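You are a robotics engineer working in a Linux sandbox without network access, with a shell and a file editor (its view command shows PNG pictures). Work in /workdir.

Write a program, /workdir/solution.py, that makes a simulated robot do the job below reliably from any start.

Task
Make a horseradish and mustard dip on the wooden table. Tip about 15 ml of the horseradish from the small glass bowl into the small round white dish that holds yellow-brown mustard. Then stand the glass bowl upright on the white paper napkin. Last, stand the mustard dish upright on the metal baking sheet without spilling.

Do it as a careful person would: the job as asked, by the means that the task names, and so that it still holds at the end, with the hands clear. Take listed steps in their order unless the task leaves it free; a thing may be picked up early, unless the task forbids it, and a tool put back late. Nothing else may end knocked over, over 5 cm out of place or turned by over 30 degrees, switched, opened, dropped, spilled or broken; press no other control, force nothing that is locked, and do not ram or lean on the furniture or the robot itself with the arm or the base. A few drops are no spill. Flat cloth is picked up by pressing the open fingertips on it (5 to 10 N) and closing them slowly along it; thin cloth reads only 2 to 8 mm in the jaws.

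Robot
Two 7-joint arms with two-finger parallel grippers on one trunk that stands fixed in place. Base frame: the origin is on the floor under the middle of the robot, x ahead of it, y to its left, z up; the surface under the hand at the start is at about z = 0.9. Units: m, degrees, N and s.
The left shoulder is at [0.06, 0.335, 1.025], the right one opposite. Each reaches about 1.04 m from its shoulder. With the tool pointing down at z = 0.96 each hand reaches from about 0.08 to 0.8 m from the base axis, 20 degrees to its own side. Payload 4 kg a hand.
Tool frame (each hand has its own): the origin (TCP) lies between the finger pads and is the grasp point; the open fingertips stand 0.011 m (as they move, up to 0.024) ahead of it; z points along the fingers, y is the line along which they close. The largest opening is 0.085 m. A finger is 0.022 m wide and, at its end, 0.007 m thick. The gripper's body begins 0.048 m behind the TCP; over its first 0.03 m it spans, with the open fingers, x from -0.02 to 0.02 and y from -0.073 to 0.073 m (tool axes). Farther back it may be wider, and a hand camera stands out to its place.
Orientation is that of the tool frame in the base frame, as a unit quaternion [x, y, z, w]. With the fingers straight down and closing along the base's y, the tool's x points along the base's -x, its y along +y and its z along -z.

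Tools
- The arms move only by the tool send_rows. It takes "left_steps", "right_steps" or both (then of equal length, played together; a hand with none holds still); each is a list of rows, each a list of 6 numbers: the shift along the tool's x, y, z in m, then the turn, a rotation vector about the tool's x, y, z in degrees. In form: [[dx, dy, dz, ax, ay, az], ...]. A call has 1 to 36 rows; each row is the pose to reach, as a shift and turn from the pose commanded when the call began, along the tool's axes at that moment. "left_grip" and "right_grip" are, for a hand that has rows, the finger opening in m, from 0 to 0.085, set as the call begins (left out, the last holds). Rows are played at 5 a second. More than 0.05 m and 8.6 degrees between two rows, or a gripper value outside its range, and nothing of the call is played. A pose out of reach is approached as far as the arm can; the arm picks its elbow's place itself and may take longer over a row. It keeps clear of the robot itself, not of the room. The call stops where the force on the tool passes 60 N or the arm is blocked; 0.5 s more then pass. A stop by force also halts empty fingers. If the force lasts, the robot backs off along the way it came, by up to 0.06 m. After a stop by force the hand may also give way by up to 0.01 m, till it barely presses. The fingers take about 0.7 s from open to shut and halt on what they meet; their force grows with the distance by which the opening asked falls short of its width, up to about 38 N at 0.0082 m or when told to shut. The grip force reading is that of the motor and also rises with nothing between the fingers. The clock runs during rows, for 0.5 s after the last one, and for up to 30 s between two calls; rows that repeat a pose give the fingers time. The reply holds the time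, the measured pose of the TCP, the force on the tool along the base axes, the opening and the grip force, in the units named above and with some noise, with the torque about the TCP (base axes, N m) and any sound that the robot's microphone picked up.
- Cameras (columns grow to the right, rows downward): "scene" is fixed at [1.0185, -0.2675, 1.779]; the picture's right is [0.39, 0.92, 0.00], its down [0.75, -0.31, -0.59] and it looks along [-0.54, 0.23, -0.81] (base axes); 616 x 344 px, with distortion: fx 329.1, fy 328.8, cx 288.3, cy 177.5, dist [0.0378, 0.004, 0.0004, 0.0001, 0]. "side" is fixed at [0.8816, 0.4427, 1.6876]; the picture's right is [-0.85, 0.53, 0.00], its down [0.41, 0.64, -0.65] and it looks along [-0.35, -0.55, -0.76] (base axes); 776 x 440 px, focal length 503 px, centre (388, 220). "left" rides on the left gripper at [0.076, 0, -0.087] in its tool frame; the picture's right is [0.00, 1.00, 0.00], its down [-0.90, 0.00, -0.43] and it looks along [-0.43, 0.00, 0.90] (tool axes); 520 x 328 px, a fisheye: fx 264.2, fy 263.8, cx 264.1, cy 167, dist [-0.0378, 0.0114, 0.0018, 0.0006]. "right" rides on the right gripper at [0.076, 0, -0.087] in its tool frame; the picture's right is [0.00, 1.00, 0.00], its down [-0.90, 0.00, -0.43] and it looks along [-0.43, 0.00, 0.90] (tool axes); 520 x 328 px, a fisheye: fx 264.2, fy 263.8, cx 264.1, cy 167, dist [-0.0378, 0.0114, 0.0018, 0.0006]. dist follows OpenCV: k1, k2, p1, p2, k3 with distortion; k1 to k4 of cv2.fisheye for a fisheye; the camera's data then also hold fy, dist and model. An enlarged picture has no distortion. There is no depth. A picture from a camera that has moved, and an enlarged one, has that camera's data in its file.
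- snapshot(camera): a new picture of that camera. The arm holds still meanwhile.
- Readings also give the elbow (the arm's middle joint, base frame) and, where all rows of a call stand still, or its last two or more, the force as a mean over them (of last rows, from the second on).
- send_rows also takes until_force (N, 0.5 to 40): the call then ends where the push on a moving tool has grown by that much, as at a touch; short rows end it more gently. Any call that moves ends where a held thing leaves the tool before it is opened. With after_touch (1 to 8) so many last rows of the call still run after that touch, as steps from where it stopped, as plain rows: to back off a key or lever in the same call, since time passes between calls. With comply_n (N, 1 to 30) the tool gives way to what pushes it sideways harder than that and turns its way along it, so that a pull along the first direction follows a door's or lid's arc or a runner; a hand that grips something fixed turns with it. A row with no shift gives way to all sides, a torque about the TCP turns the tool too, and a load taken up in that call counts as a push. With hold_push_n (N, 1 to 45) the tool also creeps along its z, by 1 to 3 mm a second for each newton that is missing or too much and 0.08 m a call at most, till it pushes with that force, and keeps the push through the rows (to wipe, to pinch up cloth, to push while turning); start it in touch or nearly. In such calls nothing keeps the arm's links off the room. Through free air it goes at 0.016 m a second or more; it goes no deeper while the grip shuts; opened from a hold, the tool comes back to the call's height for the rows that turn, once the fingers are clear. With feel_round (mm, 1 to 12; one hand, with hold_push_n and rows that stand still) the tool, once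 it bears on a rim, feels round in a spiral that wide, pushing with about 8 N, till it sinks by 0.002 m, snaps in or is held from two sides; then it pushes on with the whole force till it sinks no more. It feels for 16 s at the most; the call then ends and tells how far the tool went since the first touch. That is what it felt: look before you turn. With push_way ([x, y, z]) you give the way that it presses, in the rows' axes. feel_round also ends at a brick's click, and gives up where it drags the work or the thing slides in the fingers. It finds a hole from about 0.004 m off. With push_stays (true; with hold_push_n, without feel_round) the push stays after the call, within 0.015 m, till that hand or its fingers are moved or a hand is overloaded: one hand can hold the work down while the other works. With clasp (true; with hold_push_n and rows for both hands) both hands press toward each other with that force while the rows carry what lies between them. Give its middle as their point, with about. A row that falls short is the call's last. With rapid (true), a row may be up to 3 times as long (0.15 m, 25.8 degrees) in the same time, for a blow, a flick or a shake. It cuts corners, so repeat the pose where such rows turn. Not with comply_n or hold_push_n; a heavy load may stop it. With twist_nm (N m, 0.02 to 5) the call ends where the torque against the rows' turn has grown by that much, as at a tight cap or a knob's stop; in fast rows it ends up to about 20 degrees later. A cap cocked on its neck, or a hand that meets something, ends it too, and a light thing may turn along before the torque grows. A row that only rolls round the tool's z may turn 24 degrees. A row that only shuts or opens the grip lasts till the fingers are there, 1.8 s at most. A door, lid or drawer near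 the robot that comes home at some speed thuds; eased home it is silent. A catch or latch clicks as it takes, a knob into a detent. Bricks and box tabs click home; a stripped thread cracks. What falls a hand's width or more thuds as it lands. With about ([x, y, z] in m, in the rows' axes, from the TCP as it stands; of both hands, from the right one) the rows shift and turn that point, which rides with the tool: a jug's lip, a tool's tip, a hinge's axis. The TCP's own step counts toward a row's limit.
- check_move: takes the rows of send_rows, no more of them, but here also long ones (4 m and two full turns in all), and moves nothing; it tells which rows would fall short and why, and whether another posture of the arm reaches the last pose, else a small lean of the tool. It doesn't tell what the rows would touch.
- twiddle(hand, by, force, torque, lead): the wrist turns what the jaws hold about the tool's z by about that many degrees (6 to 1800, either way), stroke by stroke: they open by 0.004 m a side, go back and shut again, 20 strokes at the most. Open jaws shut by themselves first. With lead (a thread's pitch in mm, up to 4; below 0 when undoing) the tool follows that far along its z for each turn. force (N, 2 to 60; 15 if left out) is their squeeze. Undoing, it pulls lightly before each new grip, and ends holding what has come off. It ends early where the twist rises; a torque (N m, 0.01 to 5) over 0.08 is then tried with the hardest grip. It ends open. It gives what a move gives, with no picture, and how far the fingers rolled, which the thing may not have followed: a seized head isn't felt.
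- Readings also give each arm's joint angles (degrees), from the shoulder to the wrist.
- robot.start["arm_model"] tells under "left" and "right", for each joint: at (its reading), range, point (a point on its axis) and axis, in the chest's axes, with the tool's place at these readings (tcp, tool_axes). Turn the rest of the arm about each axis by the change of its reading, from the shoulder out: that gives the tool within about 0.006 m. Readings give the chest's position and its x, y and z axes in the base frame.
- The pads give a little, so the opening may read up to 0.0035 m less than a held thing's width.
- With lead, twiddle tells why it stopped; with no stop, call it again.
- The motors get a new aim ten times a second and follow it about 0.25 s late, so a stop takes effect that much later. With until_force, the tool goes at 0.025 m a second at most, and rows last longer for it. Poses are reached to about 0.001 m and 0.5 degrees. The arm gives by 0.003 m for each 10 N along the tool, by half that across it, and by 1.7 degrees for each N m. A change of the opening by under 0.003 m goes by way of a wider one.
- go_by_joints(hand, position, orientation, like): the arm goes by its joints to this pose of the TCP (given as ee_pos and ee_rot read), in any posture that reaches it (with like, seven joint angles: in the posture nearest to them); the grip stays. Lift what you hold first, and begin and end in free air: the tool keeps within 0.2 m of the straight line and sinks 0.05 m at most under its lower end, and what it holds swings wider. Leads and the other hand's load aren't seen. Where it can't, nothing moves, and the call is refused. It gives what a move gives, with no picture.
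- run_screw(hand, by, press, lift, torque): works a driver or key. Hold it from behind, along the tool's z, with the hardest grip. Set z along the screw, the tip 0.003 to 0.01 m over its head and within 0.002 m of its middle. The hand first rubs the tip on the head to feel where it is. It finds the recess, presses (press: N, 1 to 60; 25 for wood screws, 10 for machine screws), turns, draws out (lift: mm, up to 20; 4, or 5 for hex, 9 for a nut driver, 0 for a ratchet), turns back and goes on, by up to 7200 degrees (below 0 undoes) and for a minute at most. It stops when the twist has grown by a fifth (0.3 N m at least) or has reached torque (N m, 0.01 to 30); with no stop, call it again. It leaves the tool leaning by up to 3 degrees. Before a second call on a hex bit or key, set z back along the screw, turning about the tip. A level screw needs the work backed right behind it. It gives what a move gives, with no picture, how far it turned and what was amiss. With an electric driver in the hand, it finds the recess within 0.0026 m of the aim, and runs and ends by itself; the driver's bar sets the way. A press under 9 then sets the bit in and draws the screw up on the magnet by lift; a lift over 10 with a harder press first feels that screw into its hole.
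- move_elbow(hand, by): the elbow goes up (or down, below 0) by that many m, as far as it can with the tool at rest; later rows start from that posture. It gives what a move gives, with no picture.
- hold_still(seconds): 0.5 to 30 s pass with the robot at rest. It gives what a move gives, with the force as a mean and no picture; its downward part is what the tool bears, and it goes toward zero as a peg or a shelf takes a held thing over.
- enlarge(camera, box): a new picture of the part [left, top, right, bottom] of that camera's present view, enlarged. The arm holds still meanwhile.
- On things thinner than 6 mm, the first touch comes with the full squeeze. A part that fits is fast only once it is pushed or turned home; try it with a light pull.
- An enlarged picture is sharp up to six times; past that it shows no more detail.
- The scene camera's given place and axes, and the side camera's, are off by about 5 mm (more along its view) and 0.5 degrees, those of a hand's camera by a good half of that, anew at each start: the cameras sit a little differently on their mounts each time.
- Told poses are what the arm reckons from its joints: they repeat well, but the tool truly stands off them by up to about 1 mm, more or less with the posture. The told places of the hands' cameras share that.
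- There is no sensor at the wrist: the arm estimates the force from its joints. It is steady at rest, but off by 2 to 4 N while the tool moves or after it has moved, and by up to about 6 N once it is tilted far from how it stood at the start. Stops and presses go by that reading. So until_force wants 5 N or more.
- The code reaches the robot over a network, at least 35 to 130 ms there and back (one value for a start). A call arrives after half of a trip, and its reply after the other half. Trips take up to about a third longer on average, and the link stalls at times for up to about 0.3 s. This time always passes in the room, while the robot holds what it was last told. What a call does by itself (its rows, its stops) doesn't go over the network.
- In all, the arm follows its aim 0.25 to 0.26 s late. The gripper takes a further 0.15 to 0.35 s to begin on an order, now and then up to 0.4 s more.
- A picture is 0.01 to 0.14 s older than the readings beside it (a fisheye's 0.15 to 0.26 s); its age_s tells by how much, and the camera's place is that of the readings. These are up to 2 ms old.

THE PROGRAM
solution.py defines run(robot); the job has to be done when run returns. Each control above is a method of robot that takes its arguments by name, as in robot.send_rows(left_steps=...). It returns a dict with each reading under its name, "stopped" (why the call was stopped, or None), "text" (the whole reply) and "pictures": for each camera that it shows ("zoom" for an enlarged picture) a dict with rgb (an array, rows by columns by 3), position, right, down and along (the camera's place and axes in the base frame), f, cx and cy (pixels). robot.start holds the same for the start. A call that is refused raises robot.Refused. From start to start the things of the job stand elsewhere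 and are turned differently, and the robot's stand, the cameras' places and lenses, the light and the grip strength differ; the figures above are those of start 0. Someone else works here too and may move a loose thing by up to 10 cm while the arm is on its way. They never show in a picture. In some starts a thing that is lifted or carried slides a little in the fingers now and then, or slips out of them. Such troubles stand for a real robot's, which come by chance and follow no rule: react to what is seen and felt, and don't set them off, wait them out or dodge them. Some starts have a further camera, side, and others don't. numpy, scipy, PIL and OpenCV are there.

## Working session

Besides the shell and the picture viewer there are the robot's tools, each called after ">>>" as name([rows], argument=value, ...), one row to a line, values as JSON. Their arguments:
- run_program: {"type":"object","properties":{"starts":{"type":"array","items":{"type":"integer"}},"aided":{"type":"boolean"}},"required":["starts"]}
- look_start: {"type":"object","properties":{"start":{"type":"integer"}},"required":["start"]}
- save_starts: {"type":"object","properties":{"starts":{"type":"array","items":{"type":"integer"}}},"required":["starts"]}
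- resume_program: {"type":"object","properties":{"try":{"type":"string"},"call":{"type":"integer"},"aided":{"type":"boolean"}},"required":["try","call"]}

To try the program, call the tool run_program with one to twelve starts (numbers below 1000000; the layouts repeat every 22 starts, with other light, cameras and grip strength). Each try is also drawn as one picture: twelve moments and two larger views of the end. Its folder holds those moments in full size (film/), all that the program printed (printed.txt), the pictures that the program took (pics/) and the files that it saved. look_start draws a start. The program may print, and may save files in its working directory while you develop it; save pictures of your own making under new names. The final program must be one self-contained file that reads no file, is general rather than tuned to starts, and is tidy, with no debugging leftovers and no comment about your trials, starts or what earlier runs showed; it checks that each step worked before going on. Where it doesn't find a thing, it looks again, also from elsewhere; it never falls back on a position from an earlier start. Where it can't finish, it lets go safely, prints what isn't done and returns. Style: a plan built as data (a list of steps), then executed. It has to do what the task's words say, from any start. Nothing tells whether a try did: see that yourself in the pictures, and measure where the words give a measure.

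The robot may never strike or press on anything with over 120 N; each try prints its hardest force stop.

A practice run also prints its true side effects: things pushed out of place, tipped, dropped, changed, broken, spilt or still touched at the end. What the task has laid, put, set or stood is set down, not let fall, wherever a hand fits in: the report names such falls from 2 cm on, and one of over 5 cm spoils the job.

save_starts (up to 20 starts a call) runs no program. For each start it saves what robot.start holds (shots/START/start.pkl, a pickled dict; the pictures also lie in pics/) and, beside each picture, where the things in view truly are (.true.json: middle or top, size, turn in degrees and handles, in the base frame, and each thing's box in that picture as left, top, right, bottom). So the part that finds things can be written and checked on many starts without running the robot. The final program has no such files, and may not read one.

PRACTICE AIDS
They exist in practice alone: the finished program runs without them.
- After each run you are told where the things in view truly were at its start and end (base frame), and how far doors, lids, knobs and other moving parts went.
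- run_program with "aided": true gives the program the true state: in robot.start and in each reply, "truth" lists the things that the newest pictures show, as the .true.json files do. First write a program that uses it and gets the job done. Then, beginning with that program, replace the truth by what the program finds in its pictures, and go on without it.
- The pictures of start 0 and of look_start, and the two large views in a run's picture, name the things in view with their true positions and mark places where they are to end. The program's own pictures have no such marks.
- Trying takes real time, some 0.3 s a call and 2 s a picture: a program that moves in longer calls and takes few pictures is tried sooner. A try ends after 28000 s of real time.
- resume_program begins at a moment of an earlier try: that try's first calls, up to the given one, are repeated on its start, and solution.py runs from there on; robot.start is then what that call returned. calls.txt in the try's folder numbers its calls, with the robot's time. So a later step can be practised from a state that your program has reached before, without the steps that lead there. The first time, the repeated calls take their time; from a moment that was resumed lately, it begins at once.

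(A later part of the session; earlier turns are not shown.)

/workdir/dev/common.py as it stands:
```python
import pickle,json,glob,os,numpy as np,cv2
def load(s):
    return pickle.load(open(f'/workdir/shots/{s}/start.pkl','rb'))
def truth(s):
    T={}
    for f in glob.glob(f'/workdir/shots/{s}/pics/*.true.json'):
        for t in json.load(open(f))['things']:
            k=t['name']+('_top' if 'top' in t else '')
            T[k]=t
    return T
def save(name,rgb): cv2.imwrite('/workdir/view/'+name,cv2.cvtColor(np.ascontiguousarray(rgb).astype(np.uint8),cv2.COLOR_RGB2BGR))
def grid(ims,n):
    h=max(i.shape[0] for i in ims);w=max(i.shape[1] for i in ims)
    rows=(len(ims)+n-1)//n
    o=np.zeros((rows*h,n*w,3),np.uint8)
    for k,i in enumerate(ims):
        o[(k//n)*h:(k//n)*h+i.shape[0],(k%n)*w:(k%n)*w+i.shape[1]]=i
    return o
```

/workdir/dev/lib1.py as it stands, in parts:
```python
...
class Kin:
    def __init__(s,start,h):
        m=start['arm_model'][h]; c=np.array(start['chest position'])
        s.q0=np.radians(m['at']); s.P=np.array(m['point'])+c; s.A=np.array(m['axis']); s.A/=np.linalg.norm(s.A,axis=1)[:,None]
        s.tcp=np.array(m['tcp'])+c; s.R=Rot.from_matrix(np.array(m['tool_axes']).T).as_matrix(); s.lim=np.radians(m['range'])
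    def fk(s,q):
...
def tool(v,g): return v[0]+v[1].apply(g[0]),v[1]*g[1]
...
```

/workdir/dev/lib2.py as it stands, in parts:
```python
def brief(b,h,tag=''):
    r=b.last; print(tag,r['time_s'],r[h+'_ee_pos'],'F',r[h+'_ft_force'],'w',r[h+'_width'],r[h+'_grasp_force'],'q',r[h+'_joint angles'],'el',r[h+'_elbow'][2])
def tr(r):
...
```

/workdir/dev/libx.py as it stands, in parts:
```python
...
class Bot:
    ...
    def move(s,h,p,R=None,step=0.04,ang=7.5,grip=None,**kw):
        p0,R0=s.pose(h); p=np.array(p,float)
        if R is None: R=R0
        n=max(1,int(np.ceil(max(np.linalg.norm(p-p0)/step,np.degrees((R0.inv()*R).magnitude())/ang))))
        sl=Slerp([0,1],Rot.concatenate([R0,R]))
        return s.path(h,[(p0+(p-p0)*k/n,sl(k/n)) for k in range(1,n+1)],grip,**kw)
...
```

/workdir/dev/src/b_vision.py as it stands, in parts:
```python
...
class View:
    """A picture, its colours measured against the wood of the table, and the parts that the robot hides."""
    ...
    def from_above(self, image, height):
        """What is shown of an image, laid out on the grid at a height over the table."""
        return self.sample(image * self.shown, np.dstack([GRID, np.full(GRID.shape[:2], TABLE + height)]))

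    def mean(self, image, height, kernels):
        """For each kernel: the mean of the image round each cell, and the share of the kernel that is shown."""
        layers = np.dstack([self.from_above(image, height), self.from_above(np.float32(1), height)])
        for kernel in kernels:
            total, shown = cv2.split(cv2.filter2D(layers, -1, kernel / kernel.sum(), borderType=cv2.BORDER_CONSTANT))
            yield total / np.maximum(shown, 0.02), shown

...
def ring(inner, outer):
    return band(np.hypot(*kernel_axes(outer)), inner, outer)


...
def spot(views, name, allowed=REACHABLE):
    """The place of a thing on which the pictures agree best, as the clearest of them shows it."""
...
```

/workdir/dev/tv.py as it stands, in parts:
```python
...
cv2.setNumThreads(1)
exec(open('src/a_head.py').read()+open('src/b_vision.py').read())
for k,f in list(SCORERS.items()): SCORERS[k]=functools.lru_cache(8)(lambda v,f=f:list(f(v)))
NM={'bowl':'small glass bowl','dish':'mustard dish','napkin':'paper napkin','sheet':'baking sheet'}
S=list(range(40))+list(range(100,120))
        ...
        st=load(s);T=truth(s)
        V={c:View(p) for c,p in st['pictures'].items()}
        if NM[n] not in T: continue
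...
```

View /workdir/view/sheet.png

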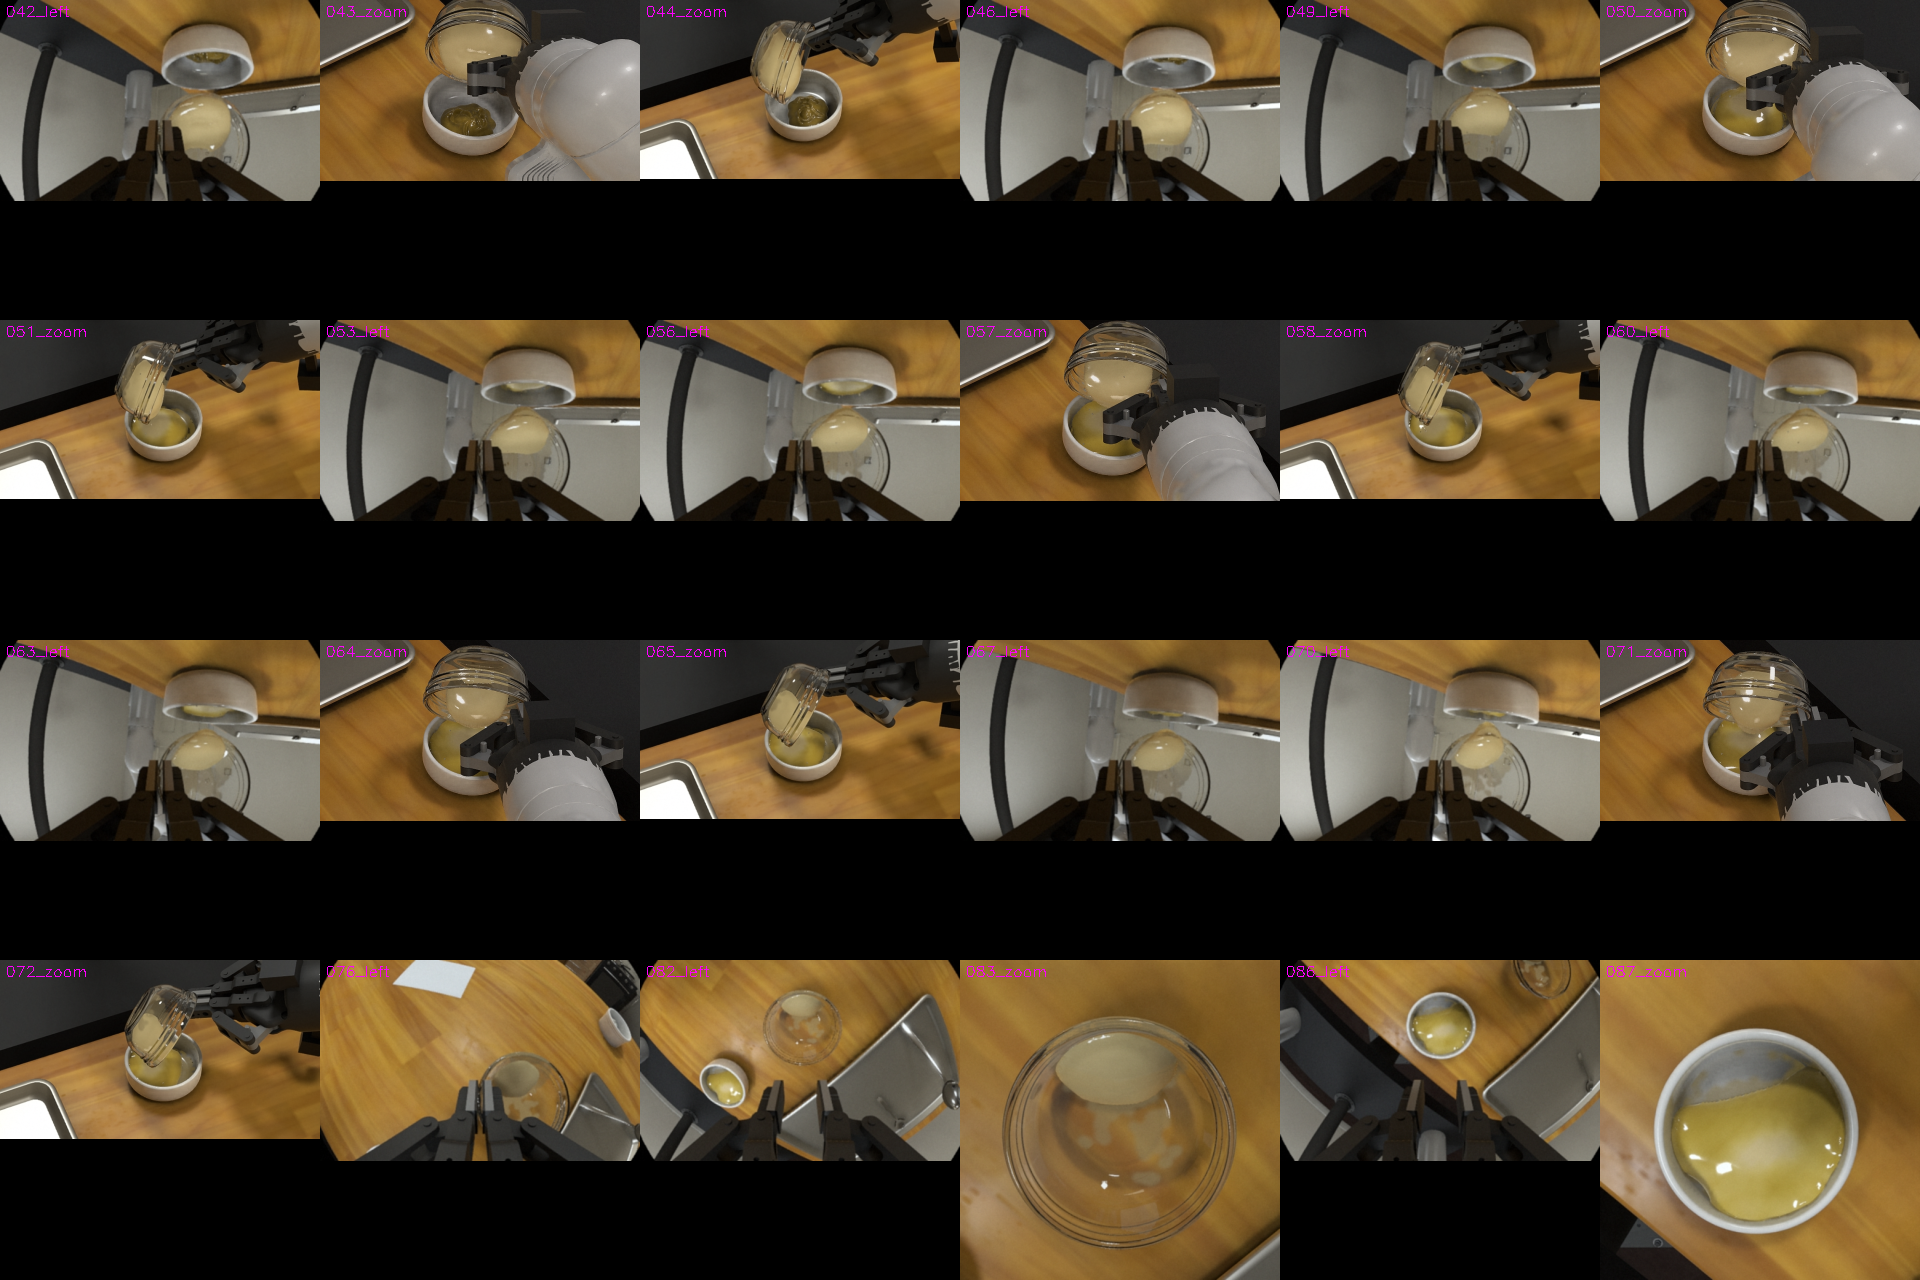

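```bash
cd /workdir/dev; cat > src/a_head.py <<'E'
"""Tip 15 ml of horseradish into the mustard dish, stand the glass bowl on the napkin and the dish on the sheet."""
import itertools
from collections import namedtuple

import cv2
import numpy as np
from scipy import ndimage, sparse
from scipy.optimize import minimize
from scipy.sparse.csgraph import dijkstra
from scipy.spatial.transform import Rotation

TABLE = 0.900
HANDS = ("left", "right")

# Outer radius of the rim, height, radius of the foot, outward slope of the wall in degrees, depth of the pinch.
Vessel = namedtuple("Vessel", "radius height foot slope depth")
VESSELS = {"bowl": Vessel(0.045, 0.046, 0.026, 10.0, 0.019), "dish": Vessel(0.042, 0.031, 0.036, 2.0, 0.016)}
# Length, width, and height of the surface on which a vessel stands.
Flat = namedtuple("Flat", "length width floor")
FLATS = {"napkin": Flat(0.15, 0.12, 0.001), "sheet": Flat(0.39, 0.27, 0.004)}


class Failed(Exception):
    """An attempt at a step went wrong."""


# ---------------------------------------------------------------- poses: 4 x 4 matrices, or stacks of them

def shift(x=0.0, y=0.0, z=0.0):
    offset = np.stack(np.broadcast_arrays(x, y, z), -1)
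    pose = np.tile(np.eye(4), offset.shape[:-1] + (1, 1))
    pose[..., :3, 3] = offset
    return pose


def turn(axis, degrees):
    i, j = {"x": (1, 2), "y": (2, 0), "z": (0, 1)}[axis]
    c, s = np.cos(np.radians(degrees)), np.sin(np.radians(degrees))
    pose = np.tile(np.eye(4), np.shape(degrees) + (1, 1))
    pose[..., i, i], pose[..., i, j], pose[..., j, i], pose[..., j, j] = c, -s, s, c
    return pose


def apply(pose, points):
    return np.asarray(points) @ np.swapaxes(pose[..., :3, :3], -1, -2) + pose[..., None, :3, 3]


def heading(pose):
    """The turn of a pose about the vertical, read from its y axis."""
    return np.degrees(np.arctan2(-pose[0, 1], pose[1, 1]))


def glide(start, end, count, spin=0.0):
    """Evenly spaced poses from start (left out) to end, going round the vertical by `spin` degrees."""
    t = np.arange(1, count + 1) / count
    rest = Rotation.from_matrix((start.T @ turn("z", -spin) @ end)[:3, :3]).as_rotvec()
    poses = turn("z", spin * t)
    poses[:, :3, :3] = poses[:, :3, :3] @ start[:3, :3] @ Rotation.from_rotvec(np.outer(t, rest)).as_matrix()
    poses[:, :3, 3] = start[:3, 3] + np.outer(t, end[:3, 3] - start[:3, 3])
    return poses


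def circle(radius, z=0.0, count=90):
    angle = np.linspace(0, 2 * np.pi, count, endpoint=False)
    return np.c_[radius * np.cos(angle), radius * np.sin(angle), np.full(count, z)]


def ramp(value, zero, one):
    return np.clip((value - zero) / (one - zero), 0.0, 1.0)

E
cat > src/c_plan.py <<'E'

# ---------------------------------------------------------------- the way over the table

TALL = 0.12


def distance_to(xy):
    return np.linalg.norm(GRID - xy, axis=-1)


def outside_of(flat, sighting):
    """How far each cell lies outside the rectangle of a flat thing; below zero inside."""
    local = (GRID - sighting.xy) @ turn("z", sighting.yaw)[:2, :2]
    return np.maximum(np.abs(local[..., 0]) - flat.length / 2, np.abs(local[..., 1]) - flat.width / 2)


def on_grid(layer, points):
    cells = (points[..., :2] - GRID[0, 0]) / CELL
    return ndimage.map_coordinates(layer, np.moveaxis(cells, -1, 0), order=1, mode="nearest")


class Ground:
    """How high things stand in each cell, what that costs a hand that comes low, and ways round it."""

    STRIDE = 3

    def __init__(self, heights):
        widened = cv2.dilate(heights.astype(np.float32), (ring(-1, 0.03) > 0.5).astype(np.uint8))
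        self.heights = cv2.GaussianBlur(widened, (0, 0), 0.015 / CELL)
        toll = (0.02 + cv2.GaussianBlur(widened, (0, 0), 0.035 / CELL)[::self.STRIDE, ::self.STRIDE]) ** 2
        self.nodes = GRID[::self.STRIDE, ::self.STRIDE].reshape(-1, 2)
        index = np.arange(toll.size).reshape(toll.shape)
        a = np.concatenate([index[:-1].ravel(), index[:, :-1].ravel(), index[:-1, :-1].ravel(), index[:-1, 1:].ravel()])
        b = np.concatenate([index[1:].ravel(), index[:, 1:].ravel(), index[1:, 1:].ravel(), index[1:, :-1].ravel()])
        weights = np.linalg.norm(self.nodes[a] - self.nodes[b], axis=1) * (toll.flat[a] + toll.flat[b])
        self.graph = sparse.csr_matrix((weights, (a, b)), shape=(toll.size, toll.size))
        self.trees = {}

    def route(self, start, end, count):
        """Evenly spaced points from start (left out) to end that keep to the bare table."""
        source, node = (int(np.linalg.norm(self.nodes - xy, axis=1).argmin()) for xy in (start, end))
        if source not in self.trees:
            self.trees[source] = dijkstra(self.graph, directed=False, indices=source, return_predecessors=True)[1]
        chain = [node]
        while chain[-1] != source:
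            chain.append(self.trees[source][chain[-1]])
        points = np.vstack([start, ndimage.gaussian_filter1d(self.nodes[chain[::-1]], 2, axis=0)[2:-2], end])
        along = np.r_[0, np.cumsum(np.linalg.norm(np.diff(points, axis=0), axis=1) + 1e-9)]
        at = np.linspace(0, along[-1], count + 1)[1:]
        return np.c_[np.interp(at, along, points[:, 0]), np.interp(at, along, points[:, 1])]

    def intrusion(self, balls, radii):
        """How deep balls reach into what stands on the table, summed over the balls."""
        return np.maximum(TABLE + on_grid(self.heights, balls) + radii - balls[..., 2], 0).sum(-1)


# ---------------------------------------------------------------- the arms

# Balls (x, y, z, radius) in the tool frame that cover the hand, its camera and the wrist.
HAND_BALLS = np.array([[0, 0.035, -0.055, 0.025], [0, -0.035, -0.055, 0.025], [0, 0, -0.11, 0.045],
                       [0.076, 0, -0.087, 0.03], [0.06, 0, -0.17, 0.04], [0, 0, -0.2, 0.05], [0, 0, -0.31, 0.06]])
FINGERS_DOWN = turn("y", 180)


class Arm:
    """Kinematics of one arm, for many joint vectors (radians) at once."""

    def __init__(self, start, hand):
        model, chest = start["arm_model"][hand], np.array(start["chest position"])
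        self.zero, self.limits = np.radians(model["at"]), np.radians(model["range"])
        self.points = np.array(model["point"]) + chest
        self.axes = np.array(model["axis"]) / np.linalg.norm(model["axis"], axis=1, keepdims=True)
        self.tool = shift(*(model["tcp"] + chest))
        self.tool[:3, :3] = Rotation.from_matrix(np.transpose(model["tool_axes"])).as_matrix()

    def forward(self, joints):
        """The tool's pose, and a point on each joint's axis with its direction."""
        pose, points, axes = np.tile(np.eye(4), (len(joints), 1, 1)), [], []
        for point, axis, angle in zip(self.points, self.axes, (joints - self.zero).T):
            points.append(pose[:, :3, :3] @ point + pose[:, :3, 3])
            axes.append(pose[:, :3, :3] @ axis)
            link = np.tile(np.eye(4), (len(joints), 1, 1))
            link[:, :3, :3] = Rotation.from_rotvec(np.outer(angle, axis)).as_matrix()
            link[:, :3, 3] = point - link[:, :3, :3] @ point
            pose = pose @ link
        return pose @ self.tool, np.stack(points, 1), np.stack(axes, 1)

    def follow(self, joints, paths):
        """Joints, joint places and misses along paths of the tool; the arm moves its joints as little as it can."""
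        trace = []
        for goal in np.swapaxes(paths, 0, 1):
            for gain in (0.5, 1.0, 1.0):
                pose, points, axes = self.forward(joints)
                twist = goal[:, :3, :3] @ np.swapaxes(pose[:, :3, :3], 1, 2)
                error = np.c_[goal[:, :3, 3] - pose[:, :3, 3], (twist - np.swapaxes(twist, 1, 2))[:, [2, 0, 1], [1, 2, 0]] / 2]
                jacobian = np.concatenate([np.cross(axes, pose[:, None, :3, 3] - points), axes], 2)
                normal = np.swapaxes(jacobian, 1, 2) @ jacobian + 1e-4 * np.eye(6)
                joints = joints + np.clip(gain * (jacobian @ np.linalg.solve(normal, error[..., None]))[..., 0], -0.4, 0.4)
            trace.append((joints, points, np.linalg.norm(error, axis=1)))
        return [np.stack(part, 1) for part in zip(*trace)]

    def balls(self, joints):
        """Balls (x, y, z, radius) that cover the arm and its hand."""
        (pose,), (points,), _ = self.forward(joints[None])
        links = np.concatenate([np.linspace(a, b, 4) for a, b in zip(points[:-1], points[1:])])
        return np.r_[np.c_[links, np.full(len(links), 0.06)], np.c_[apply(pose, HAND_BALLS[:, :3]), HAND_BALLS[:, 3]]]

    def strain(self, joints, paths, ground, others):
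        """The cost of each path (about 1 for each tight spot) and the joints at its end."""
        trace, points, miss = self.follow(joints, paths)
        margin = np.degrees(np.minimum(trace - self.limits[:, 0], self.limits[:, 1] - trace)).min(-1)
        balls = apply(paths, HAND_BALLS[:, :3])
        body = np.concatenate([points[:, :, 3:], balls[:, :, [0, 1, 3, 4]]], 2)
        apart = np.min([np.linalg.norm(body - ball[:3], axis=-1).min(-1) - ball[3] for ball in others[::2]], axis=0)
        slack = [(margin - 10) / 15,
                 (np.degrees(np.abs(trace[..., 5])) - 15) / 20,
                 (points[:, :, 3, 2] - TABLE - 0.22) / 0.1,
                 (np.linalg.norm(body[..., :2], axis=-1).min(-1) - 0.2) / 0.08,
                 (apart - 0.1) / 0.08,
                 (0.03 - miss) / 0.01]
        travel = np.abs(np.diff(np.concatenate([joints[:, None], trace], 1), axis=1)).sum((1, 2))
        intrusion = ground.intrusion(balls, HAND_BALLS[:, 3])
        return (sum(np.maximum(1 - part.min(1), 0) ** 2 for part in slack) + 0.02 * travel
                + 15 * intrusion.max(1) + 15 * intrusion.mean(1)), trace[:, -1]


# A move: the hand, where the tool sits in the vessel's frame, and the tool's path.
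Move = namedtuple("Move", "hand grasp path")


def cheapest(arm, joints, first, legs, ground, others, beam=30):
    """The cost and the first move of the cheapest chain: one of `first`, then a move from each leg in turn.

    A leg takes the move before it and gives the moves that can follow, all with equally long paths.
    """
    chains = [(0.0, joints, move, move) for move in first]
    for leg in (*legs, None):
        costs, ends = arm.strain(np.array([chain[1] for chain in chains]), np.array([chain[3].path for chain in chains]),
                                 ground, others)
        chains = sorted(((chain[0] + cost, end, *chain[2:]) for chain, cost, end in zip(chains, costs, ends)),
                        key=lambda chain: chain[0])[:beam]
        if leg:
            chains = [(*chain[:3], move) for chain in chains for move in leg(chain[3])]
    return chains[0][0], chains[0][2]


# ---------------------------------------------------------------- where the hand goes
# A vessel's frame has its origin in the middle of the rim and z up; the bowl is tipped over its -x side.

CARRY = 0.038
POUR_GAP = 0.014
POUR_BACK = 0.006
TILT_MAX = 118.0


def standing(vessel, xy, yaw, lift=0.0):
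    return shift(xy[..., 0], xy[..., 1], TABLE + vessel.height + lift) @ turn("z", yaw)


def pinch(vessel, side, lean, skew=0.0):
    """The tool pinching the wall on one side, leaning along the wall, and moved round the rim away from the lip."""
    deepest = shift(0, side * (vessel.radius - 0.002 - vessel.depth * np.tan(np.radians(vessel.slope))), -vessel.depth)
    return (turn("z", -side * skew) @ deepest @ FINGERS_DOWN @ turn("x", side * vessel.slope) @ turn("y", lean)
            @ shift(0.011 * np.sign(lean), 0, -0.0235))


def backed_off(tool):
    """From where the hand's camera sees the whole vessel that the tool would pinch."""
    return shift(z=0.035) @ tool @ shift(-0.03, 0, -0.06)


def travel(start, end, spin):
    """The empty hand's way, high over the table."""
    top, over = (shift(z=max(TABLE + 0.2 - pose[2, 3], 0)) @ pose for pose in (start, end))
    return np.r_[[top], glide(top, over, 16, spin), [end]]


def spins(start, end):
    """The ways round the vertical that lead from one pose to another."""
    spin = (heading(end) - heading(start)) % 360
    return spin, spin - 360


def carry(vessel, move, xy, spin, ground, lift=CARRY):
    """Levels the vessel and takes it low over the table to a place, turning it about the vertical."""
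    held = move.path[-1] @ np.linalg.inv(move.grasp)
    t = np.arange(0, 13) / 12
    route = np.r_[[held[:2, 3]], ground.route(held[:2, 3], xy, 12)]
    return standing(vessel, route, heading(held) + spin * t, np.r_[[CARRY] * 12, lift]) @ move.grasp


def tipped(xy, yaw, tilt):
    """The bowl tilted with its lip over the dish and its lowest point just clear of the dish's rim."""
    bowl, angle = VESSELS["bowl"], np.radians(tilt)
    profile = (0, 0), (0.003, 0.012), (0.009, 0.03), (bowl.radius - bowl.foot, bowl.height)
    sag = np.max([below * np.cos(angle) - inward * np.sin(angle) for inward, below in profile], axis=0)
    return (standing(VESSELS["dish"], xy, yaw, POUR_GAP + sag) @ shift(POUR_BACK) @ turn("y", -tilt)
            @ shift(bowl.radius - 0.001))


def beside(xy, yaw):
    """Where the upright bowl waits before the dish, so that the hand's camera sees the dish."""
    return xy + 0.125 * turn("z", yaw)[:2, 0]


def pour_leg(xy, ground):
    def leg(move):
        yaw = heading(move.path[-1] @ np.linalg.inv(move.grasp))
        for spin in range(-180, 181, 20):
            there = carry(VESSELS["bowl"], move, beside(xy, yaw + spin), spin, ground)
            tilts = tipped(xy, yaw + spin, np.r_[np.linspace(0, 108, 7), 72, 36, 0]) @ move.grasp
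            yield move._replace(path=np.r_[there, tilts, there[-1:]])
    return leg


def stand_leg(vessel, xy, ground):
    def leg(move):
        for spin in range(-150, 151, 30):
            there = carry(vessel, move, xy, spin, ground)
            down = shift(z=-CARRY) @ there[-1]
            yield move._replace(path=np.r_[there, [down, backed_off(down)]])
    return leg


def pick_moves(hand, tool, vessel, xy, grasps):
    for grasp, spin in itertools.product(grasps, range(-320, 321, 20)):
        closed = standing(vessel, xy, heading(tool) + spin - heading(grasp)) @ grasp
        lifted = shift(z=CARRY) @ closed
        yield Move(hand, grasp, np.r_[travel(tool, backed_off(closed), spin), [lifted, closed, lifted]])


GRASPS = {"bowl": [pinch(VESSELS["bowl"], side, 40, 25) for side in (1, -1)],
          "dish": [pinch(VESSELS["dish"], side, lean) for side in (1, -1) for lean in (0, 30)]}
PARKED = {hand: shift(0.34, side * 0.52, TABLE + 0.36) @ turn("z", side * 120) @ FINGERS_DOWN @ turn("y", 40)
          for hand, side in zip(HANDS, (1, -1))}

E
cat > tp.py <<'E'
import sys,time
from common import *
cv2.setNumThreads(1)
exec(''.join(open(f'src/{n}.py').read() for n in ('a_head','b_vision','c_plan')))
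NM={'bowl':'small glass bowl','dish':'mustard dish','napkin':'paper napkin','sheet':'baking sheet'}
def pose(st,h):
    p=shift(*st[h+'_ee_pos']); p[:3,:3]=Rotation.from_quat(st[h+'_ee_rot']).as_matrix(); return p
ims=[]
for s in eval(sys.argv[1]):
    st=load(s);T=truth(s); V=[View(p) for c,p in st['pictures'].items() if c!='side']
    W={n:spot(V,n) for n in ('bowl','dish','napkin')}
    bare=np.any([v.from_above(ramp(v.pale,0.62,0.52),0)>0.5 for v in V],0)
    H=np.where(bare,0,TALL); H[outside_of(FLATS['napkin'],W['napkin'])<0.015]=0
    H[distance_to(W['bowl'].xy)<0.065]=0; H[distance_to(W['dish'].xy)<0.055]=0; H=ndimage.median_filter(H,5);H[distance_to(W['dish'].xy)<0.042]=0.04
    g=Ground(H); arms={h:Arm(st,h) for h in HANDS}; park={}
    for h in HANDS:
        path=travel(pose(st,h),PARKED[h],120 if h=='left' else -120)
        tr,_,_=arms[h].follow(np.radians([st[h+'_joint angles']]),path[None]); park[h]=tr[0,-1]
    o=[]
    im=cv2.cvtColor((255-H/TALL*200).astype(np.uint8),cv2.COLOR_GRAY2RGB)
    for h,oh in (HANDS,HANDS[::-1]):
        t=time.time(); q=np.radians(st[h+'_joint angles']); oth=arms[oh].balls(park[oh])
        c,m=cheapest(arms[h],q,pick_moves(h,pose(st,h),VESSELS['bowl'],W['bowl'].xy,GRASPS['bowl']),[pour_leg(W['dish'].xy,g),stand_leg(VESSELS['bowl'],W['napkin'].xy,g)],g,oth)
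        c0,q1=arms[h].strain(q[None],m.path[None],g,oth)
        c1,m2=cheapest(arms[h],q1[0],pour_leg(W['dish'].xy,g)(m),[stand_leg(VESSELS['bowl'],W['napkin'].xy,g)],g,oth)
        tr,_,_=arms[h].follow(q1,m2.path[None]); inv=np.linalg.inv(m.grasp)
        mar=np.degrees(np.minimum(tr-arms[h].limits[:,0],arms[h].limits[:,1]-tr)).min()
        o.append('%s %.2f (pick %.2f) side %d yaw %.0f pour %.0f mar %.0f j6 %.0f [%.1fs]'%(h,c,c0[0],np.sign(m.grasp[1,3]),heading(m.path[-1]@inv),heading(m2.path[-1]@inv),mar,np.degrees(np.abs(tr[...,5])).min(),time.time()-t))
        px=(((m2.path@inv)[:,:2,3]-GRID[0,0])/CELL)[:,::-1].astype(np.int32); cv2.polylines(im,[px],False,(255,0,0) if h=='left' else (0,0,255))
    print(s,' | '.join(o),flush=True); cv2.putText(im,str(s),(5,20),0,.6,(0,255,0),2); ims.append(im)
print(np.degrees(park['left']).round(),np.degrees(park['right']).round())
save('g%s.png'%sys.argv[2],grid(ims,4))
E
export OMP_NUM_THREADS=1; (python tp.py 'range(0,11)' a > /tmp/o1 & python tp.py 'range(11,22)' b > /tmp/o2; wait); cat /tmp/o1 /tmp/o2
```

```text
0 left 36.30 (pick 0.84) side 1 yaw -175 pour 65 mar -25 j6 12 [1.3s] | right 40.19 (pick 4.90) side 1 yaw -175 pour -95 mar -26 j6 10 [1.2s]
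1 left 1134.63 (pick 2.07) side 1 yaw -155 pour 65 mar -24 j6 15 [1.2s] | right 123.82 (pick 0.60) side -1 yaw 155 pour -65 mar -30 j6 28 [1.3s]
2 left 47.78 (pick 4.23) side -1 yaw -105 pour -145 mar 1 j6 88 [1.3s] | right 26.99 (pick 6.99) side 1 yaw -135 pour -115 mar -14 j6 7 [1.2s]
3 left 43.94 (pick 1.73) side -1 yaw 155 pour 135 mar -25 j6 8 [1.3s] | right 30.33 (pick 1.87) side -1 yaw 155 pour -45 mar -9 j6 18 [1.1s]
4 left 845.88 (pick 7.86) side 1 yaw -175 pour -115 mar -12 j6 27 [1.3s] | right 4666.43 (pick 1.11) side -1 yaw -65 pour 155 mar -19 j6 12 [1.2s]
5 left 26.53 (pick 1.06) side 1 yaw -135 pour 65 mar -16 j6 9 [1.2s] | right 1487.06 (pick 7.71) side -1 yaw -145 pour 135 mar -26 j6 13 [1.2s]
6 left 37.64 (pick 13.27) side -1 yaw -145 pour 135 mar -20 j6 10 [1.2s] | right 592.47 (pick 0.64) side 1 yaw -55 pour 145 mar -27 j6 6 [1.2s]
7 left 31.61 (pick 1.00) side 1 yaw -115 pour -135 mar 16 j6 69 [1.4s] | right 35.64 (pick 1.35) side -1 yaw -125 pour -65 mar -13 j6 24 [1.2s]
8 left 277.36 (pick 1.78) side -1 yaw 155 pour 75 mar -45 j6 8 [1.1s] | right 2628.57 (pick 8.00) side 1 yaw -175 pour -95 mar -75 j6 9 [1.2s]
9 left 21.30 (pick 2.67) side -1 yaw -125 pour 75 mar 1 j6 24 [1.2s] | right 2248.72 (pick 6.37) side -1 yaw 175 pour 135 mar -25 j6 63 [1.2s]
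10 left 51.48 (pick 0.49) side 1 yaw -155 pour 85 mar -27 j6 6 [1.3s] | right 37.89 (pick 1.98) side -1 yaw -165 pour -45 mar -14 j6 15 [1.2s]
[-60.  13.   5.  65. -39. 121. 111.] [-42.  14.  31.  66. -43. 125. 116.]
11 left 36.88 (pick 2.54) side 1 yaw -135 pour 105 mar -23 j6 5 [1.3s] | right 4620.85 (pick 0.74) side -1 yaw -105 pour 175 mar -21 j6 37 [1.2s]
12 left 3953.27 (pick 265.39) side 1 yaw 125 pour -135 mar -212 j6 18 [1.2s] | right 3367.37 (pick 92.20) side -1 yaw 135 pour 135 mar -142 j6 52 [1.2s]
13 left 21.91 (pick 0.99) side -1 yaw 115 pour 75 mar -2 j6 55 [1.4s] | right 2524.23 (pick 2.12) side -1 yaw -125 pour 135 mar -21 j6 44 [1.1s]
14 left 4312.06 (pick 66.97) side 1 yaw -155 pour -135 mar -135 j6 66 [1.3s] | right 2126.96 (pick 25.99) side 1 yaw -175 pour -175 mar -155 j6 89 [1.2s]
15 left 35.24 (pick 0.38) side 1 yaw -115 pour 85 mar -30 j6 8 [1.4s] | right 30.99 (pick 2.75) side 1 yaw -135 pour -55 mar 8 j6 27 [1.2s]
16 left 52.69 (pick 1.53) side 1 yaw -95 pour -135 mar 13 j6 67 [1.3s] | right 50.19 (pick 6.33) side -1 yaw -145 pour -65 mar -22 j6 14 [1.2s]
17 left 3183.11 (pick 6.88) side -1 yaw -125 pour 75 mar -21 j6 15 [1.2s] | right 47.00 (pick 0.99) side -1 yaw -85 pour -85 mar -44 j6 67 [1.3s]
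18 left 4870.53 (pick 2.82) side 1 yaw -75 pour 85 mar -111 j6 93 [1.4s] | right 2364.36 (pick 3.81) side 1 yaw -115 pour 125 mar -20 j6 17 [1.1s]
19 left 26.56 (pick 0.93) side 1 yaw 105 pour 65 mar -1 j6 53 [1.2s] | right 21.18 (pick 2.91) side 1 yaw 165 pour -55 mar 2 j6 39 [1.2s]
20 left 29.47 (pick 2.17) side -1 yaw -125 pour 75 mar -11 j6 14 [1.3s] | right 35.95 (pick 0.52) side -1 yaw -105 pour -65 mar -12 j6 39 [1.1s]
21 left 1372.40 (pick 1.99) side 1 yaw 125 pour 65 mar -13 j6 69 [1.2s] | right 1043.00 (pick 2.95) side 1 yaw -95 pour 125 mar -15 j6 25 [1.2s]
[-88.  16. -36.  64. -30. 115. 101.] [-32.  15.  47.  66. -47. 128. 119.]
```

```bash
cd /workdir/dev; cat > tp2.py <<'E'
import sys,time
from common import *
exec(''.join(open(f'src/{n}.py').read() for n in ('a_head','b_vision','c_plan')))
np.set_printoptions(linewidth=200,suppress=True,precision=2)
def pose(st,h):
    p=shift(*st[h+'_ee_pos']); p[:3,:3]=Rotation.from_quat(st[h+'_ee_rot']).as_matrix(); return p
st=load(0); T=truth(0); B=np.array(T['small glass bowl']['centre'][:2]); D=np.array(T['mustard dish']['centre'][:2])
g=Ground(np.zeros(GRID.shape[:2])); h='left'; arm=Arm(st,h); q=np.radians([st[h+'_joint angles']])
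for skew in (0,25):
    G=pinch(VESSELS['bowl'],-1,40,skew); tool=pose(st,h); spin=215+heading(G)
    closed=standing(VESSELS['bowl'],B,heading(tool)+spin-heading(G))@G; lifted=shift(z=CARRY)@closed
    m=Move(h,G,np.r_[travel(tool,backed_off(closed),spin),[lifted,closed,lifted]])
    m2=list(pour_leg(D,g)(m))[9]
    tr,P,miss=arm.follow(q,np.r_[m.path,m2.path][None])
    print(skew,heading(G)); print(np.c_[np.degrees(tr[0]).round(),miss[0]*1000,P[0,:,3,2],np.linalg.norm(P[0,:,3:,:2],axis=-1).min(-1)][[0,8,17,19,26,33,34,35,36,37,38,39,40,41,42,43,44]])
E
python tp2.py
```

```text
0 1.2372351651196657e-15
[[   3.     18.    -34.     71.     10.     94.    145.      0.      1.43    0.38]
 [  13.     16.    -16.     78.    -13.     75.     44.      2.65    1.43    0.35]
 [  66.     34.      3.     80.     42.     70.   -119.      4.6     1.38    0.2 ]
 [  61.     37.      5.     86.     45.     58.   -121.      0.87    1.36    0.22]
 [  72.     29.      3.     93.     44.     67.   -129.      0.28    1.39    0.19]
 [  87.     31.     -1.     90.     39.     80.   -141.      0.24    1.39    0.1 ]
 [  80.     26.      1.     97.     42.     73.   -137.      2.13    1.4     0.13]
 [  67.     19.     -2.     96.     27.     65.   -121.     25.03    1.42    0.18]
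 [  51.     16.     -5.     96.      7.     61.   -100.     30.74    1.43    0.25]
 [  35.     19.     -7.     95.    -14.     63.    -78.     30.71    1.43    0.31]
 [  21.     26.     -9.     92.    -29.     71.    -61.     23.07    1.4     0.36]
 [  11.     36.    -11.     88.    -39.     82.    -53.     14.15    1.37    0.42]
 [   5.     48.    -14.     83.    -45.     93.    -48.      9.14    1.31    0.48]
 [  22.     26.     -8.     92.    -30.     71.    -61.     62.43    1.41    0.36]
 [  53.     16.     -3.     96.      6.     61.   -100.    136.74    1.44    0.25]
 [  81.     26.      2.     97.     41.     73.   -136.    131.57    1.41    0.11]
 [  87.     31.     -0.     90.     39.     79.   -141.      2.1     1.39    0.1 ]]
25 25.0
[[   3.     18.    -34.     71.     10.     94.    145.      0.      1.43    0.38]
 [  19.     15.    -14.     79.    -10.     71.     29.      4.35    1.43    0.34]
 [  68.     52.     12.     46.     30.     96.   -123.      3.55    1.29    0.19]
 [  64.     50.     12.     61.     31.     82.   -127.      0.57    1.3     0.21]
 [  75.     41.     11.     71.     30.     87.   -135.      0.22    1.34    0.15]
 [  88.     42.      8.     69.     25.     96.   -148.      0.24    1.34    0.09]
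 [  82.     38.     10.     77.     28.     90.   -143.      1.99    1.36    0.12]
 [  71.     31.      6.     76.     17.     87.   -132.     16.34    1.39    0.18]
 [  58.     28.      2.     76.      3.     85.   -117.     18.68    1.4     0.24]
 [  43.     30.     -1.     75.    -11.     87.   -102.     19.3     1.39    0.29]
 [  30.     36.     -4.     72.    -23.     93.    -89.     17.07    1.37    0.35]
 [  20.     44.     -7.     67.    -33.    102.    -81.     12.65    1.33    0.41]
 [  14.     56.    -11.     62.    -40.    111.    -76.      9.07    1.26    0.47]
 [  31.     35.     -3.     72.    -24.     93.    -89.     57.29    1.37    0.35]
 [  59.     28.      4.     76.      2.     85.   -116.     89.64    1.41    0.24]
 [  83.     37.     11.     77.     27.     90.   -143.     78.88    1.37    0.12]
 [  89.     42.      9.     69.     25.     96.   -147.      2.12    1.34    0.09]]
```

```bash
cd /workdir/dev; python - <<'E'
s=open('src/c_plan.py').read()
a=s.index("        trace = []\n"); b=s.index("        return [np.stack(part, 1)")
s=s[:a]+'''        trace = []
        pose, points, axes = self.forward(joints)
        for goal in np.swapaxes(paths, 0, 1):
            for gain in (0.5, 1.0, 1.0):
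                twist = goal[:, :3, :3] @ np.swapaxes(pose[:, :3, :3], 1, 2)
                twist = (twist - np.swapaxes(twist, 1, 2))[:, [2, 0, 1], [1, 2, 0]] / 2
                error = np.c_[goal[:, :3, 3] - pose[:, :3, 3], twist][..., None]
                jacobian = np.concatenate([np.cross(axes, pose[:, None, :3, 3] - points), axes], 2)
                normal = np.swapaxes(jacobian, 1, 2) @ jacobian + 1e-4 * np.eye(6)
                joints = joints + np.clip(gain * (jacobian @ np.linalg.solve(normal, error))[..., 0], -0.4, 0.4)
                pose, points, axes = self.forward(joints)
            trace.append((joints, points, np.linalg.norm((goal - pose)[:, :3, 3], axis=1)))
'''+s[b:]
s=s.replace("(np.linalg.norm(body[..., :2], axis=-1).min(-1) - 0.2) / 0.08","(np.linalg.norm(body[..., :2], axis=-1).min(-1) - 0.13) / 0.06")
s=s.replace("(0.03 - miss) / 0.01]","(0.02 - miss) / 0.01]")
s=s.replace("np.r_[np.linspace(0, 108, 7), 72, 36, 0]","np.r_[0:109:18, 90:-1:-18]")
s=s.replace("        return (sum(np.max","        self.dbg=(slack,travel,intrusion)\n        return (sum(np.max")
open('src/c_plan.py','w').write(s)
s=open('tp.py').read()
s=s.replace("        px=(((","        arms[h].strain(q1,m2.path[None],g,oth); sl,tv,it=arms[h].dbg; o[-1]+=' '+str(np.round([p.min() for p in sl],1))+' tv %.1f in %.3f'%(tv[0],it.max())\n        px=(((")
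open('tp.py','w').write(s)
E
export OMP_NUM_THREADS=1; (python tp.py 'range(0,11)' a > /tmp/o1 & python tp.py 'range(11,22)' b > /tmp/o2; wait); cat /tmp/o1 /tmp/o2
```

```text
0 left 4.57 (pick 0.95) side -1 yaw 95 pour 55 mar 13 j6 37 [1.2s] [0.2 1.1 1.4 0.2 0.4 2. ] tv 15.6 in 0.104 | right 2.43 (pick 0.29) side -1 yaw 135 pour 135 mar 25 j6 62 [1.1s] [1.  2.4 1.3 0.9 0.4 2. ] tv 15.5 in 0.027
1 left 115.70 (pick 0.94) side 1 yaw 145 pour 65 mar -13 j6 37 [1.1s] [-1.6  1.1 -0.2  2.   2.6 -3.9] tv 19.6 in 0.073 | right 26.08 (pick 1.43) side 1 yaw -115 pour -75 mar -4 j6 33 [1.1s] [-1.   0.9 -0.3  3.1  3.  -3.2] tv 16.8 in 0.026
2 left 5.80 (pick 0.62) side 1 yaw -95 pour -155 mar 25 j6 73 [1.2s] [ 1.   2.9  0.3  0.3 -0.1  2. ] tv 14.6 in 0.028 | right 4.77 (pick 1.44) side 1 yaw -95 pour -75 mar 17 j6 31 [1.2s] [ 0.4  0.8  1.6 -0.2  1.   2. ] tv 18.9 in 0.028
3 left 1.49 (pick 0.31) side 1 yaw -135 pour -115 mar 25 j6 61 [1.2s] [1.  2.3 1.5 0.4 1.2 2. ] tv 17.0 in 0.000 | right 6.08 (pick 0.72) side 1 yaw 165 pour -35 mar 16 j6 18 [1.0s] [ 0.4  0.2  0.6  0.2 -0.4  2. ] tv 23.8 in 0.036
4 left 72.07 (pick 8.27) side 1 yaw -155 pour -115 mar -17 j6 39 [1.1s] [-1.8  1.2 -0.6 -1.8  2.5 -4.6] tv 15.3 in 0.028 | right 264.30 (pick 2.31) side -1 yaw -105 pour -165 mar -11 j6 11 [1.1s] [ -1.4  -0.2   0.2   0.4   2.9 -14.9] tv 37.0 in 0.020
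5 left 1.66 (pick 0.46) side -1 yaw 95 pour 75 mar 13 j6 41 [1.1s] [0.2 1.3 0.5 2.7 3.5 2. ] tv 15.2 in 0.000 | right 91.74 (pick 0.60) side 1 yaw 165 pour -55 mar -15 j6 13 [1.1s] [-1.6 -0.1 -0.5  1.5  1.5 -6.8] tv 26.0 in 0.000
6 left 0.92 (pick 0.38) side -1 yaw 75 pour 75 mar 19 j6 40 [1.1s] [0.6 1.3 2.1 2.3 3.  2. ] tv 18.0 in 0.000 | right 60.49 (pick 0.66) side -1 yaw -45 pour -45 mar -30 j6 80 [1.1s] [-2.6  3.2 -0.5  0.4  0.3 -5.1] tv 17.7 in 0.000
7 left 2.62 (pick 0.95) side 1 yaw -75 pour -135 mar 26 j6 71 [1.0s] [1.  2.8 0.6 1.3 0.7 2. ] tv 14.3 in 0.027 | right 2.47 (pick 1.01) side 1 yaw -75 pour -55 mar 21 j6 46 [1.0s] [0.7 1.6 1.1 0.8 1.  2. ] tv 16.0 in 0.028
8 left 36.65 (pick 1.84) side 1 yaw -155 pour -115 mar -36 j6 59 [1.1s] [-3.1  2.2 -0.9  0.4  1.7 -2.2] tv 12.6 in 0.016 | right 236.88 (pick 4.46) side 1 yaw -135 pour 165 mar -74 j6 5 [1.1s] [ -5.6  -0.5  -0.7  -1.4   1.7 -10.4] tv 35.3 in 0.020
9 left 6.90 (pick 0.50) side -1 yaw 115 pour 75 mar 2 j6 46 [1.1s] [-0.5  1.6 -0.3  3.4  3.5  0.6] tv 15.8 in 0.122 | right 183.03 (pick 2.62) side -1 yaw -165 pour 135 mar -23 j6 39 [1.1s] [ -2.2   1.2  -0.5  -0.3   1.3 -11.8] tv 21.7 in 0.000
10 left 2.09 (pick 0.27) side 1 yaw -135 pour -135 mar 26 j6 62 [1.2s] [1.1 2.4 1.3 0.7 0.7 2. ] tv 15.4 in 0.028 | right 6.63 (pick 0.66) side 1 yaw -95 pour -55 mar 12 j6 35 [1.1s] [ 0.2  1.   1.  -0.1  0.   2. ] tv 15.8 in 0.134
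[-60.  13.   5.  65. -39. 121. 111.] [-42.  14.  31.  66. -43. 125. 116.]
11 left 2.24 (pick 1.85) side 1 yaw -115 pour -95 mar 29 j6 40 [1.2s] [1.3 1.2 1.7 2.1 4.1 2. ] tv 16.7 in 0.000 | right 428.70 (pick 1.71) side -1 yaw -145 pour -165 mar -10 j6 34 [1.1s] [ -1.3   1.   -0.5  -1.6   1.3 -19.1] tv 31.6 in 0.017
12 left 285.43 (pick 23.10) side 1 yaw -135 pour -175 mar -88 j6 29 [1.1s] [ -6.5   0.7  -1.4   0.2   1.3 -13. ] tv 31.5 in 0.007 | right 250.48 (pick 5.17) side -1 yaw 135 pour 155 mar -8 j6 49 [1.1s] [ -1.2   1.7   0.1  -0.4   2.5 -14.4] tv 27.9 in 0.000
13 left 12.76 (pick 1.97) side 1 yaw -55 pour -115 mar -5 j6 88 [1.2s] [-1.   3.6  0.1  1.4  2.2  0.3] tv 13.7 in 0.028 | right 424.40 (pick 2.34) side -1 yaw -145 pour 175 mar -13 j6 32 [1.2s] [ -1.5   0.9   0.5  -1.6   1.  -19. ] tv 28.7 in 0.000
14 left 230.01 (pick 37.89) side 1 yaw -75 pour -175 mar -83 j6 35 [1.2s] [ -6.2   1.   -1.2  -0.7   2.8 -10.3] tv 32.4 in 0.000 | right 143.86 (pick 3.50) side 1 yaw -35 pour -75 mar -52 j6 82 [1.0s] [-4.1  3.4 -0.3  3.3  3.4 -7.3] tv 18.2 in 0.012
15 left 1.35 (pick 0.45) side -1 yaw 135 pour 55 mar 27 j6 37 [1.1s] [1.1 1.1 1.7 1.1 1.9 2. ] tv 17.5 in 0.033 | right 2.24 (pick 1.09) side 1 yaw -95 pour -55 mar 13 j6 42 [1.1s] [0.2 1.3 0.7 1.  1.1 2. ] tv 15.8 in 0.000
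16 left 5.58 (pick 1.15) side -1 yaw 95 pour 75 mar 11 j6 59 [1.1s] [0.1 2.2 1.1 0.1 0.9 2. ] tv 15.9 in 0.146 | right 5.84 (pick 2.37) side 1 yaw -115 pour -35 mar 17 j6 15 [1.1s] [ 0.5 -0.   1.1  1.   0.2  2. ] tv 20.9 in 0.036
17 left 317.22 (pick 2.63) side 1 yaw 165 pour 85 mar -13 j6 10 [1.1s] [ -1.6  -0.2   0.2   2.7   3.5 -16.4] tv 33.7 in 0.133 | right 33.28 (pick 0.69) side -1 yaw -105 pour -85 mar -44 j6 43 [1.1s] [-3.6  1.4 -0.2  4.1  4.3  1.9] tv 18.5 in 0.028
18 left 273.80 (pick 6.30) side -1 yaw -105 pour 175 mar -16 j6 68 [1.0s] [ -1.7   2.6   0.1   2.6   2.9 -15.1] tv 33.4 in 0.020 | right 242.56 (pick 11.02) side 1 yaw 165 pour -75 mar -20 j6 40 [1.0s] [-2.   1.3 -1.1  0.9 -0.6 -9.3] tv 30.0 in 0.020
19 left 4.62 (pick 1.02) side 1 yaw -115 pour -135 mar 8 j6 75 [1.1s] [-0.1  3.   0.   1.3  1.9  2. ] tv 13.4 in 0.028 | right 3.36 (pick 0.30) side -1 yaw 155 pour 135 mar 9 j6 75 [1.1s] [-0.1  3.  -0.2  1.9  1.1  2. ] tv 13.0 in 0.000
20 left 2.52 (pick 0.78) side 1 yaw -95 pour -135 mar 24 j6 73 [1.1s] [1.  2.9 0.4 1.8 0.8 2. ] tv 13.9 in 0.028 | right 3.04 (pick 1.10) side 1 yaw -95 pour -55 mar 25 j6 34 [1.1s] [1.  1.  0.9 0.2 1.  2. ] tv 15.9 in 0.028
21 left 118.89 (pick 9.24) side 1 yaw -35 pour 65 mar -26 j6 108 [1.1s] [-2.4  4.7 -0.9  2.6  2.4 -8.1] tv 22.6 in 0.136 | right 69.18 (pick 1.26) side 1 yaw -95 pour 125 mar -15 j6 25 [1.1s] [-1.7  0.5 -0.5 -2.1  1.1 -4.3] tv 20.0 in 0.084
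[-88.  16. -36.  64. -30. 115. 101.] [-32.  15.  47.  66. -47. 128. 119.]
```

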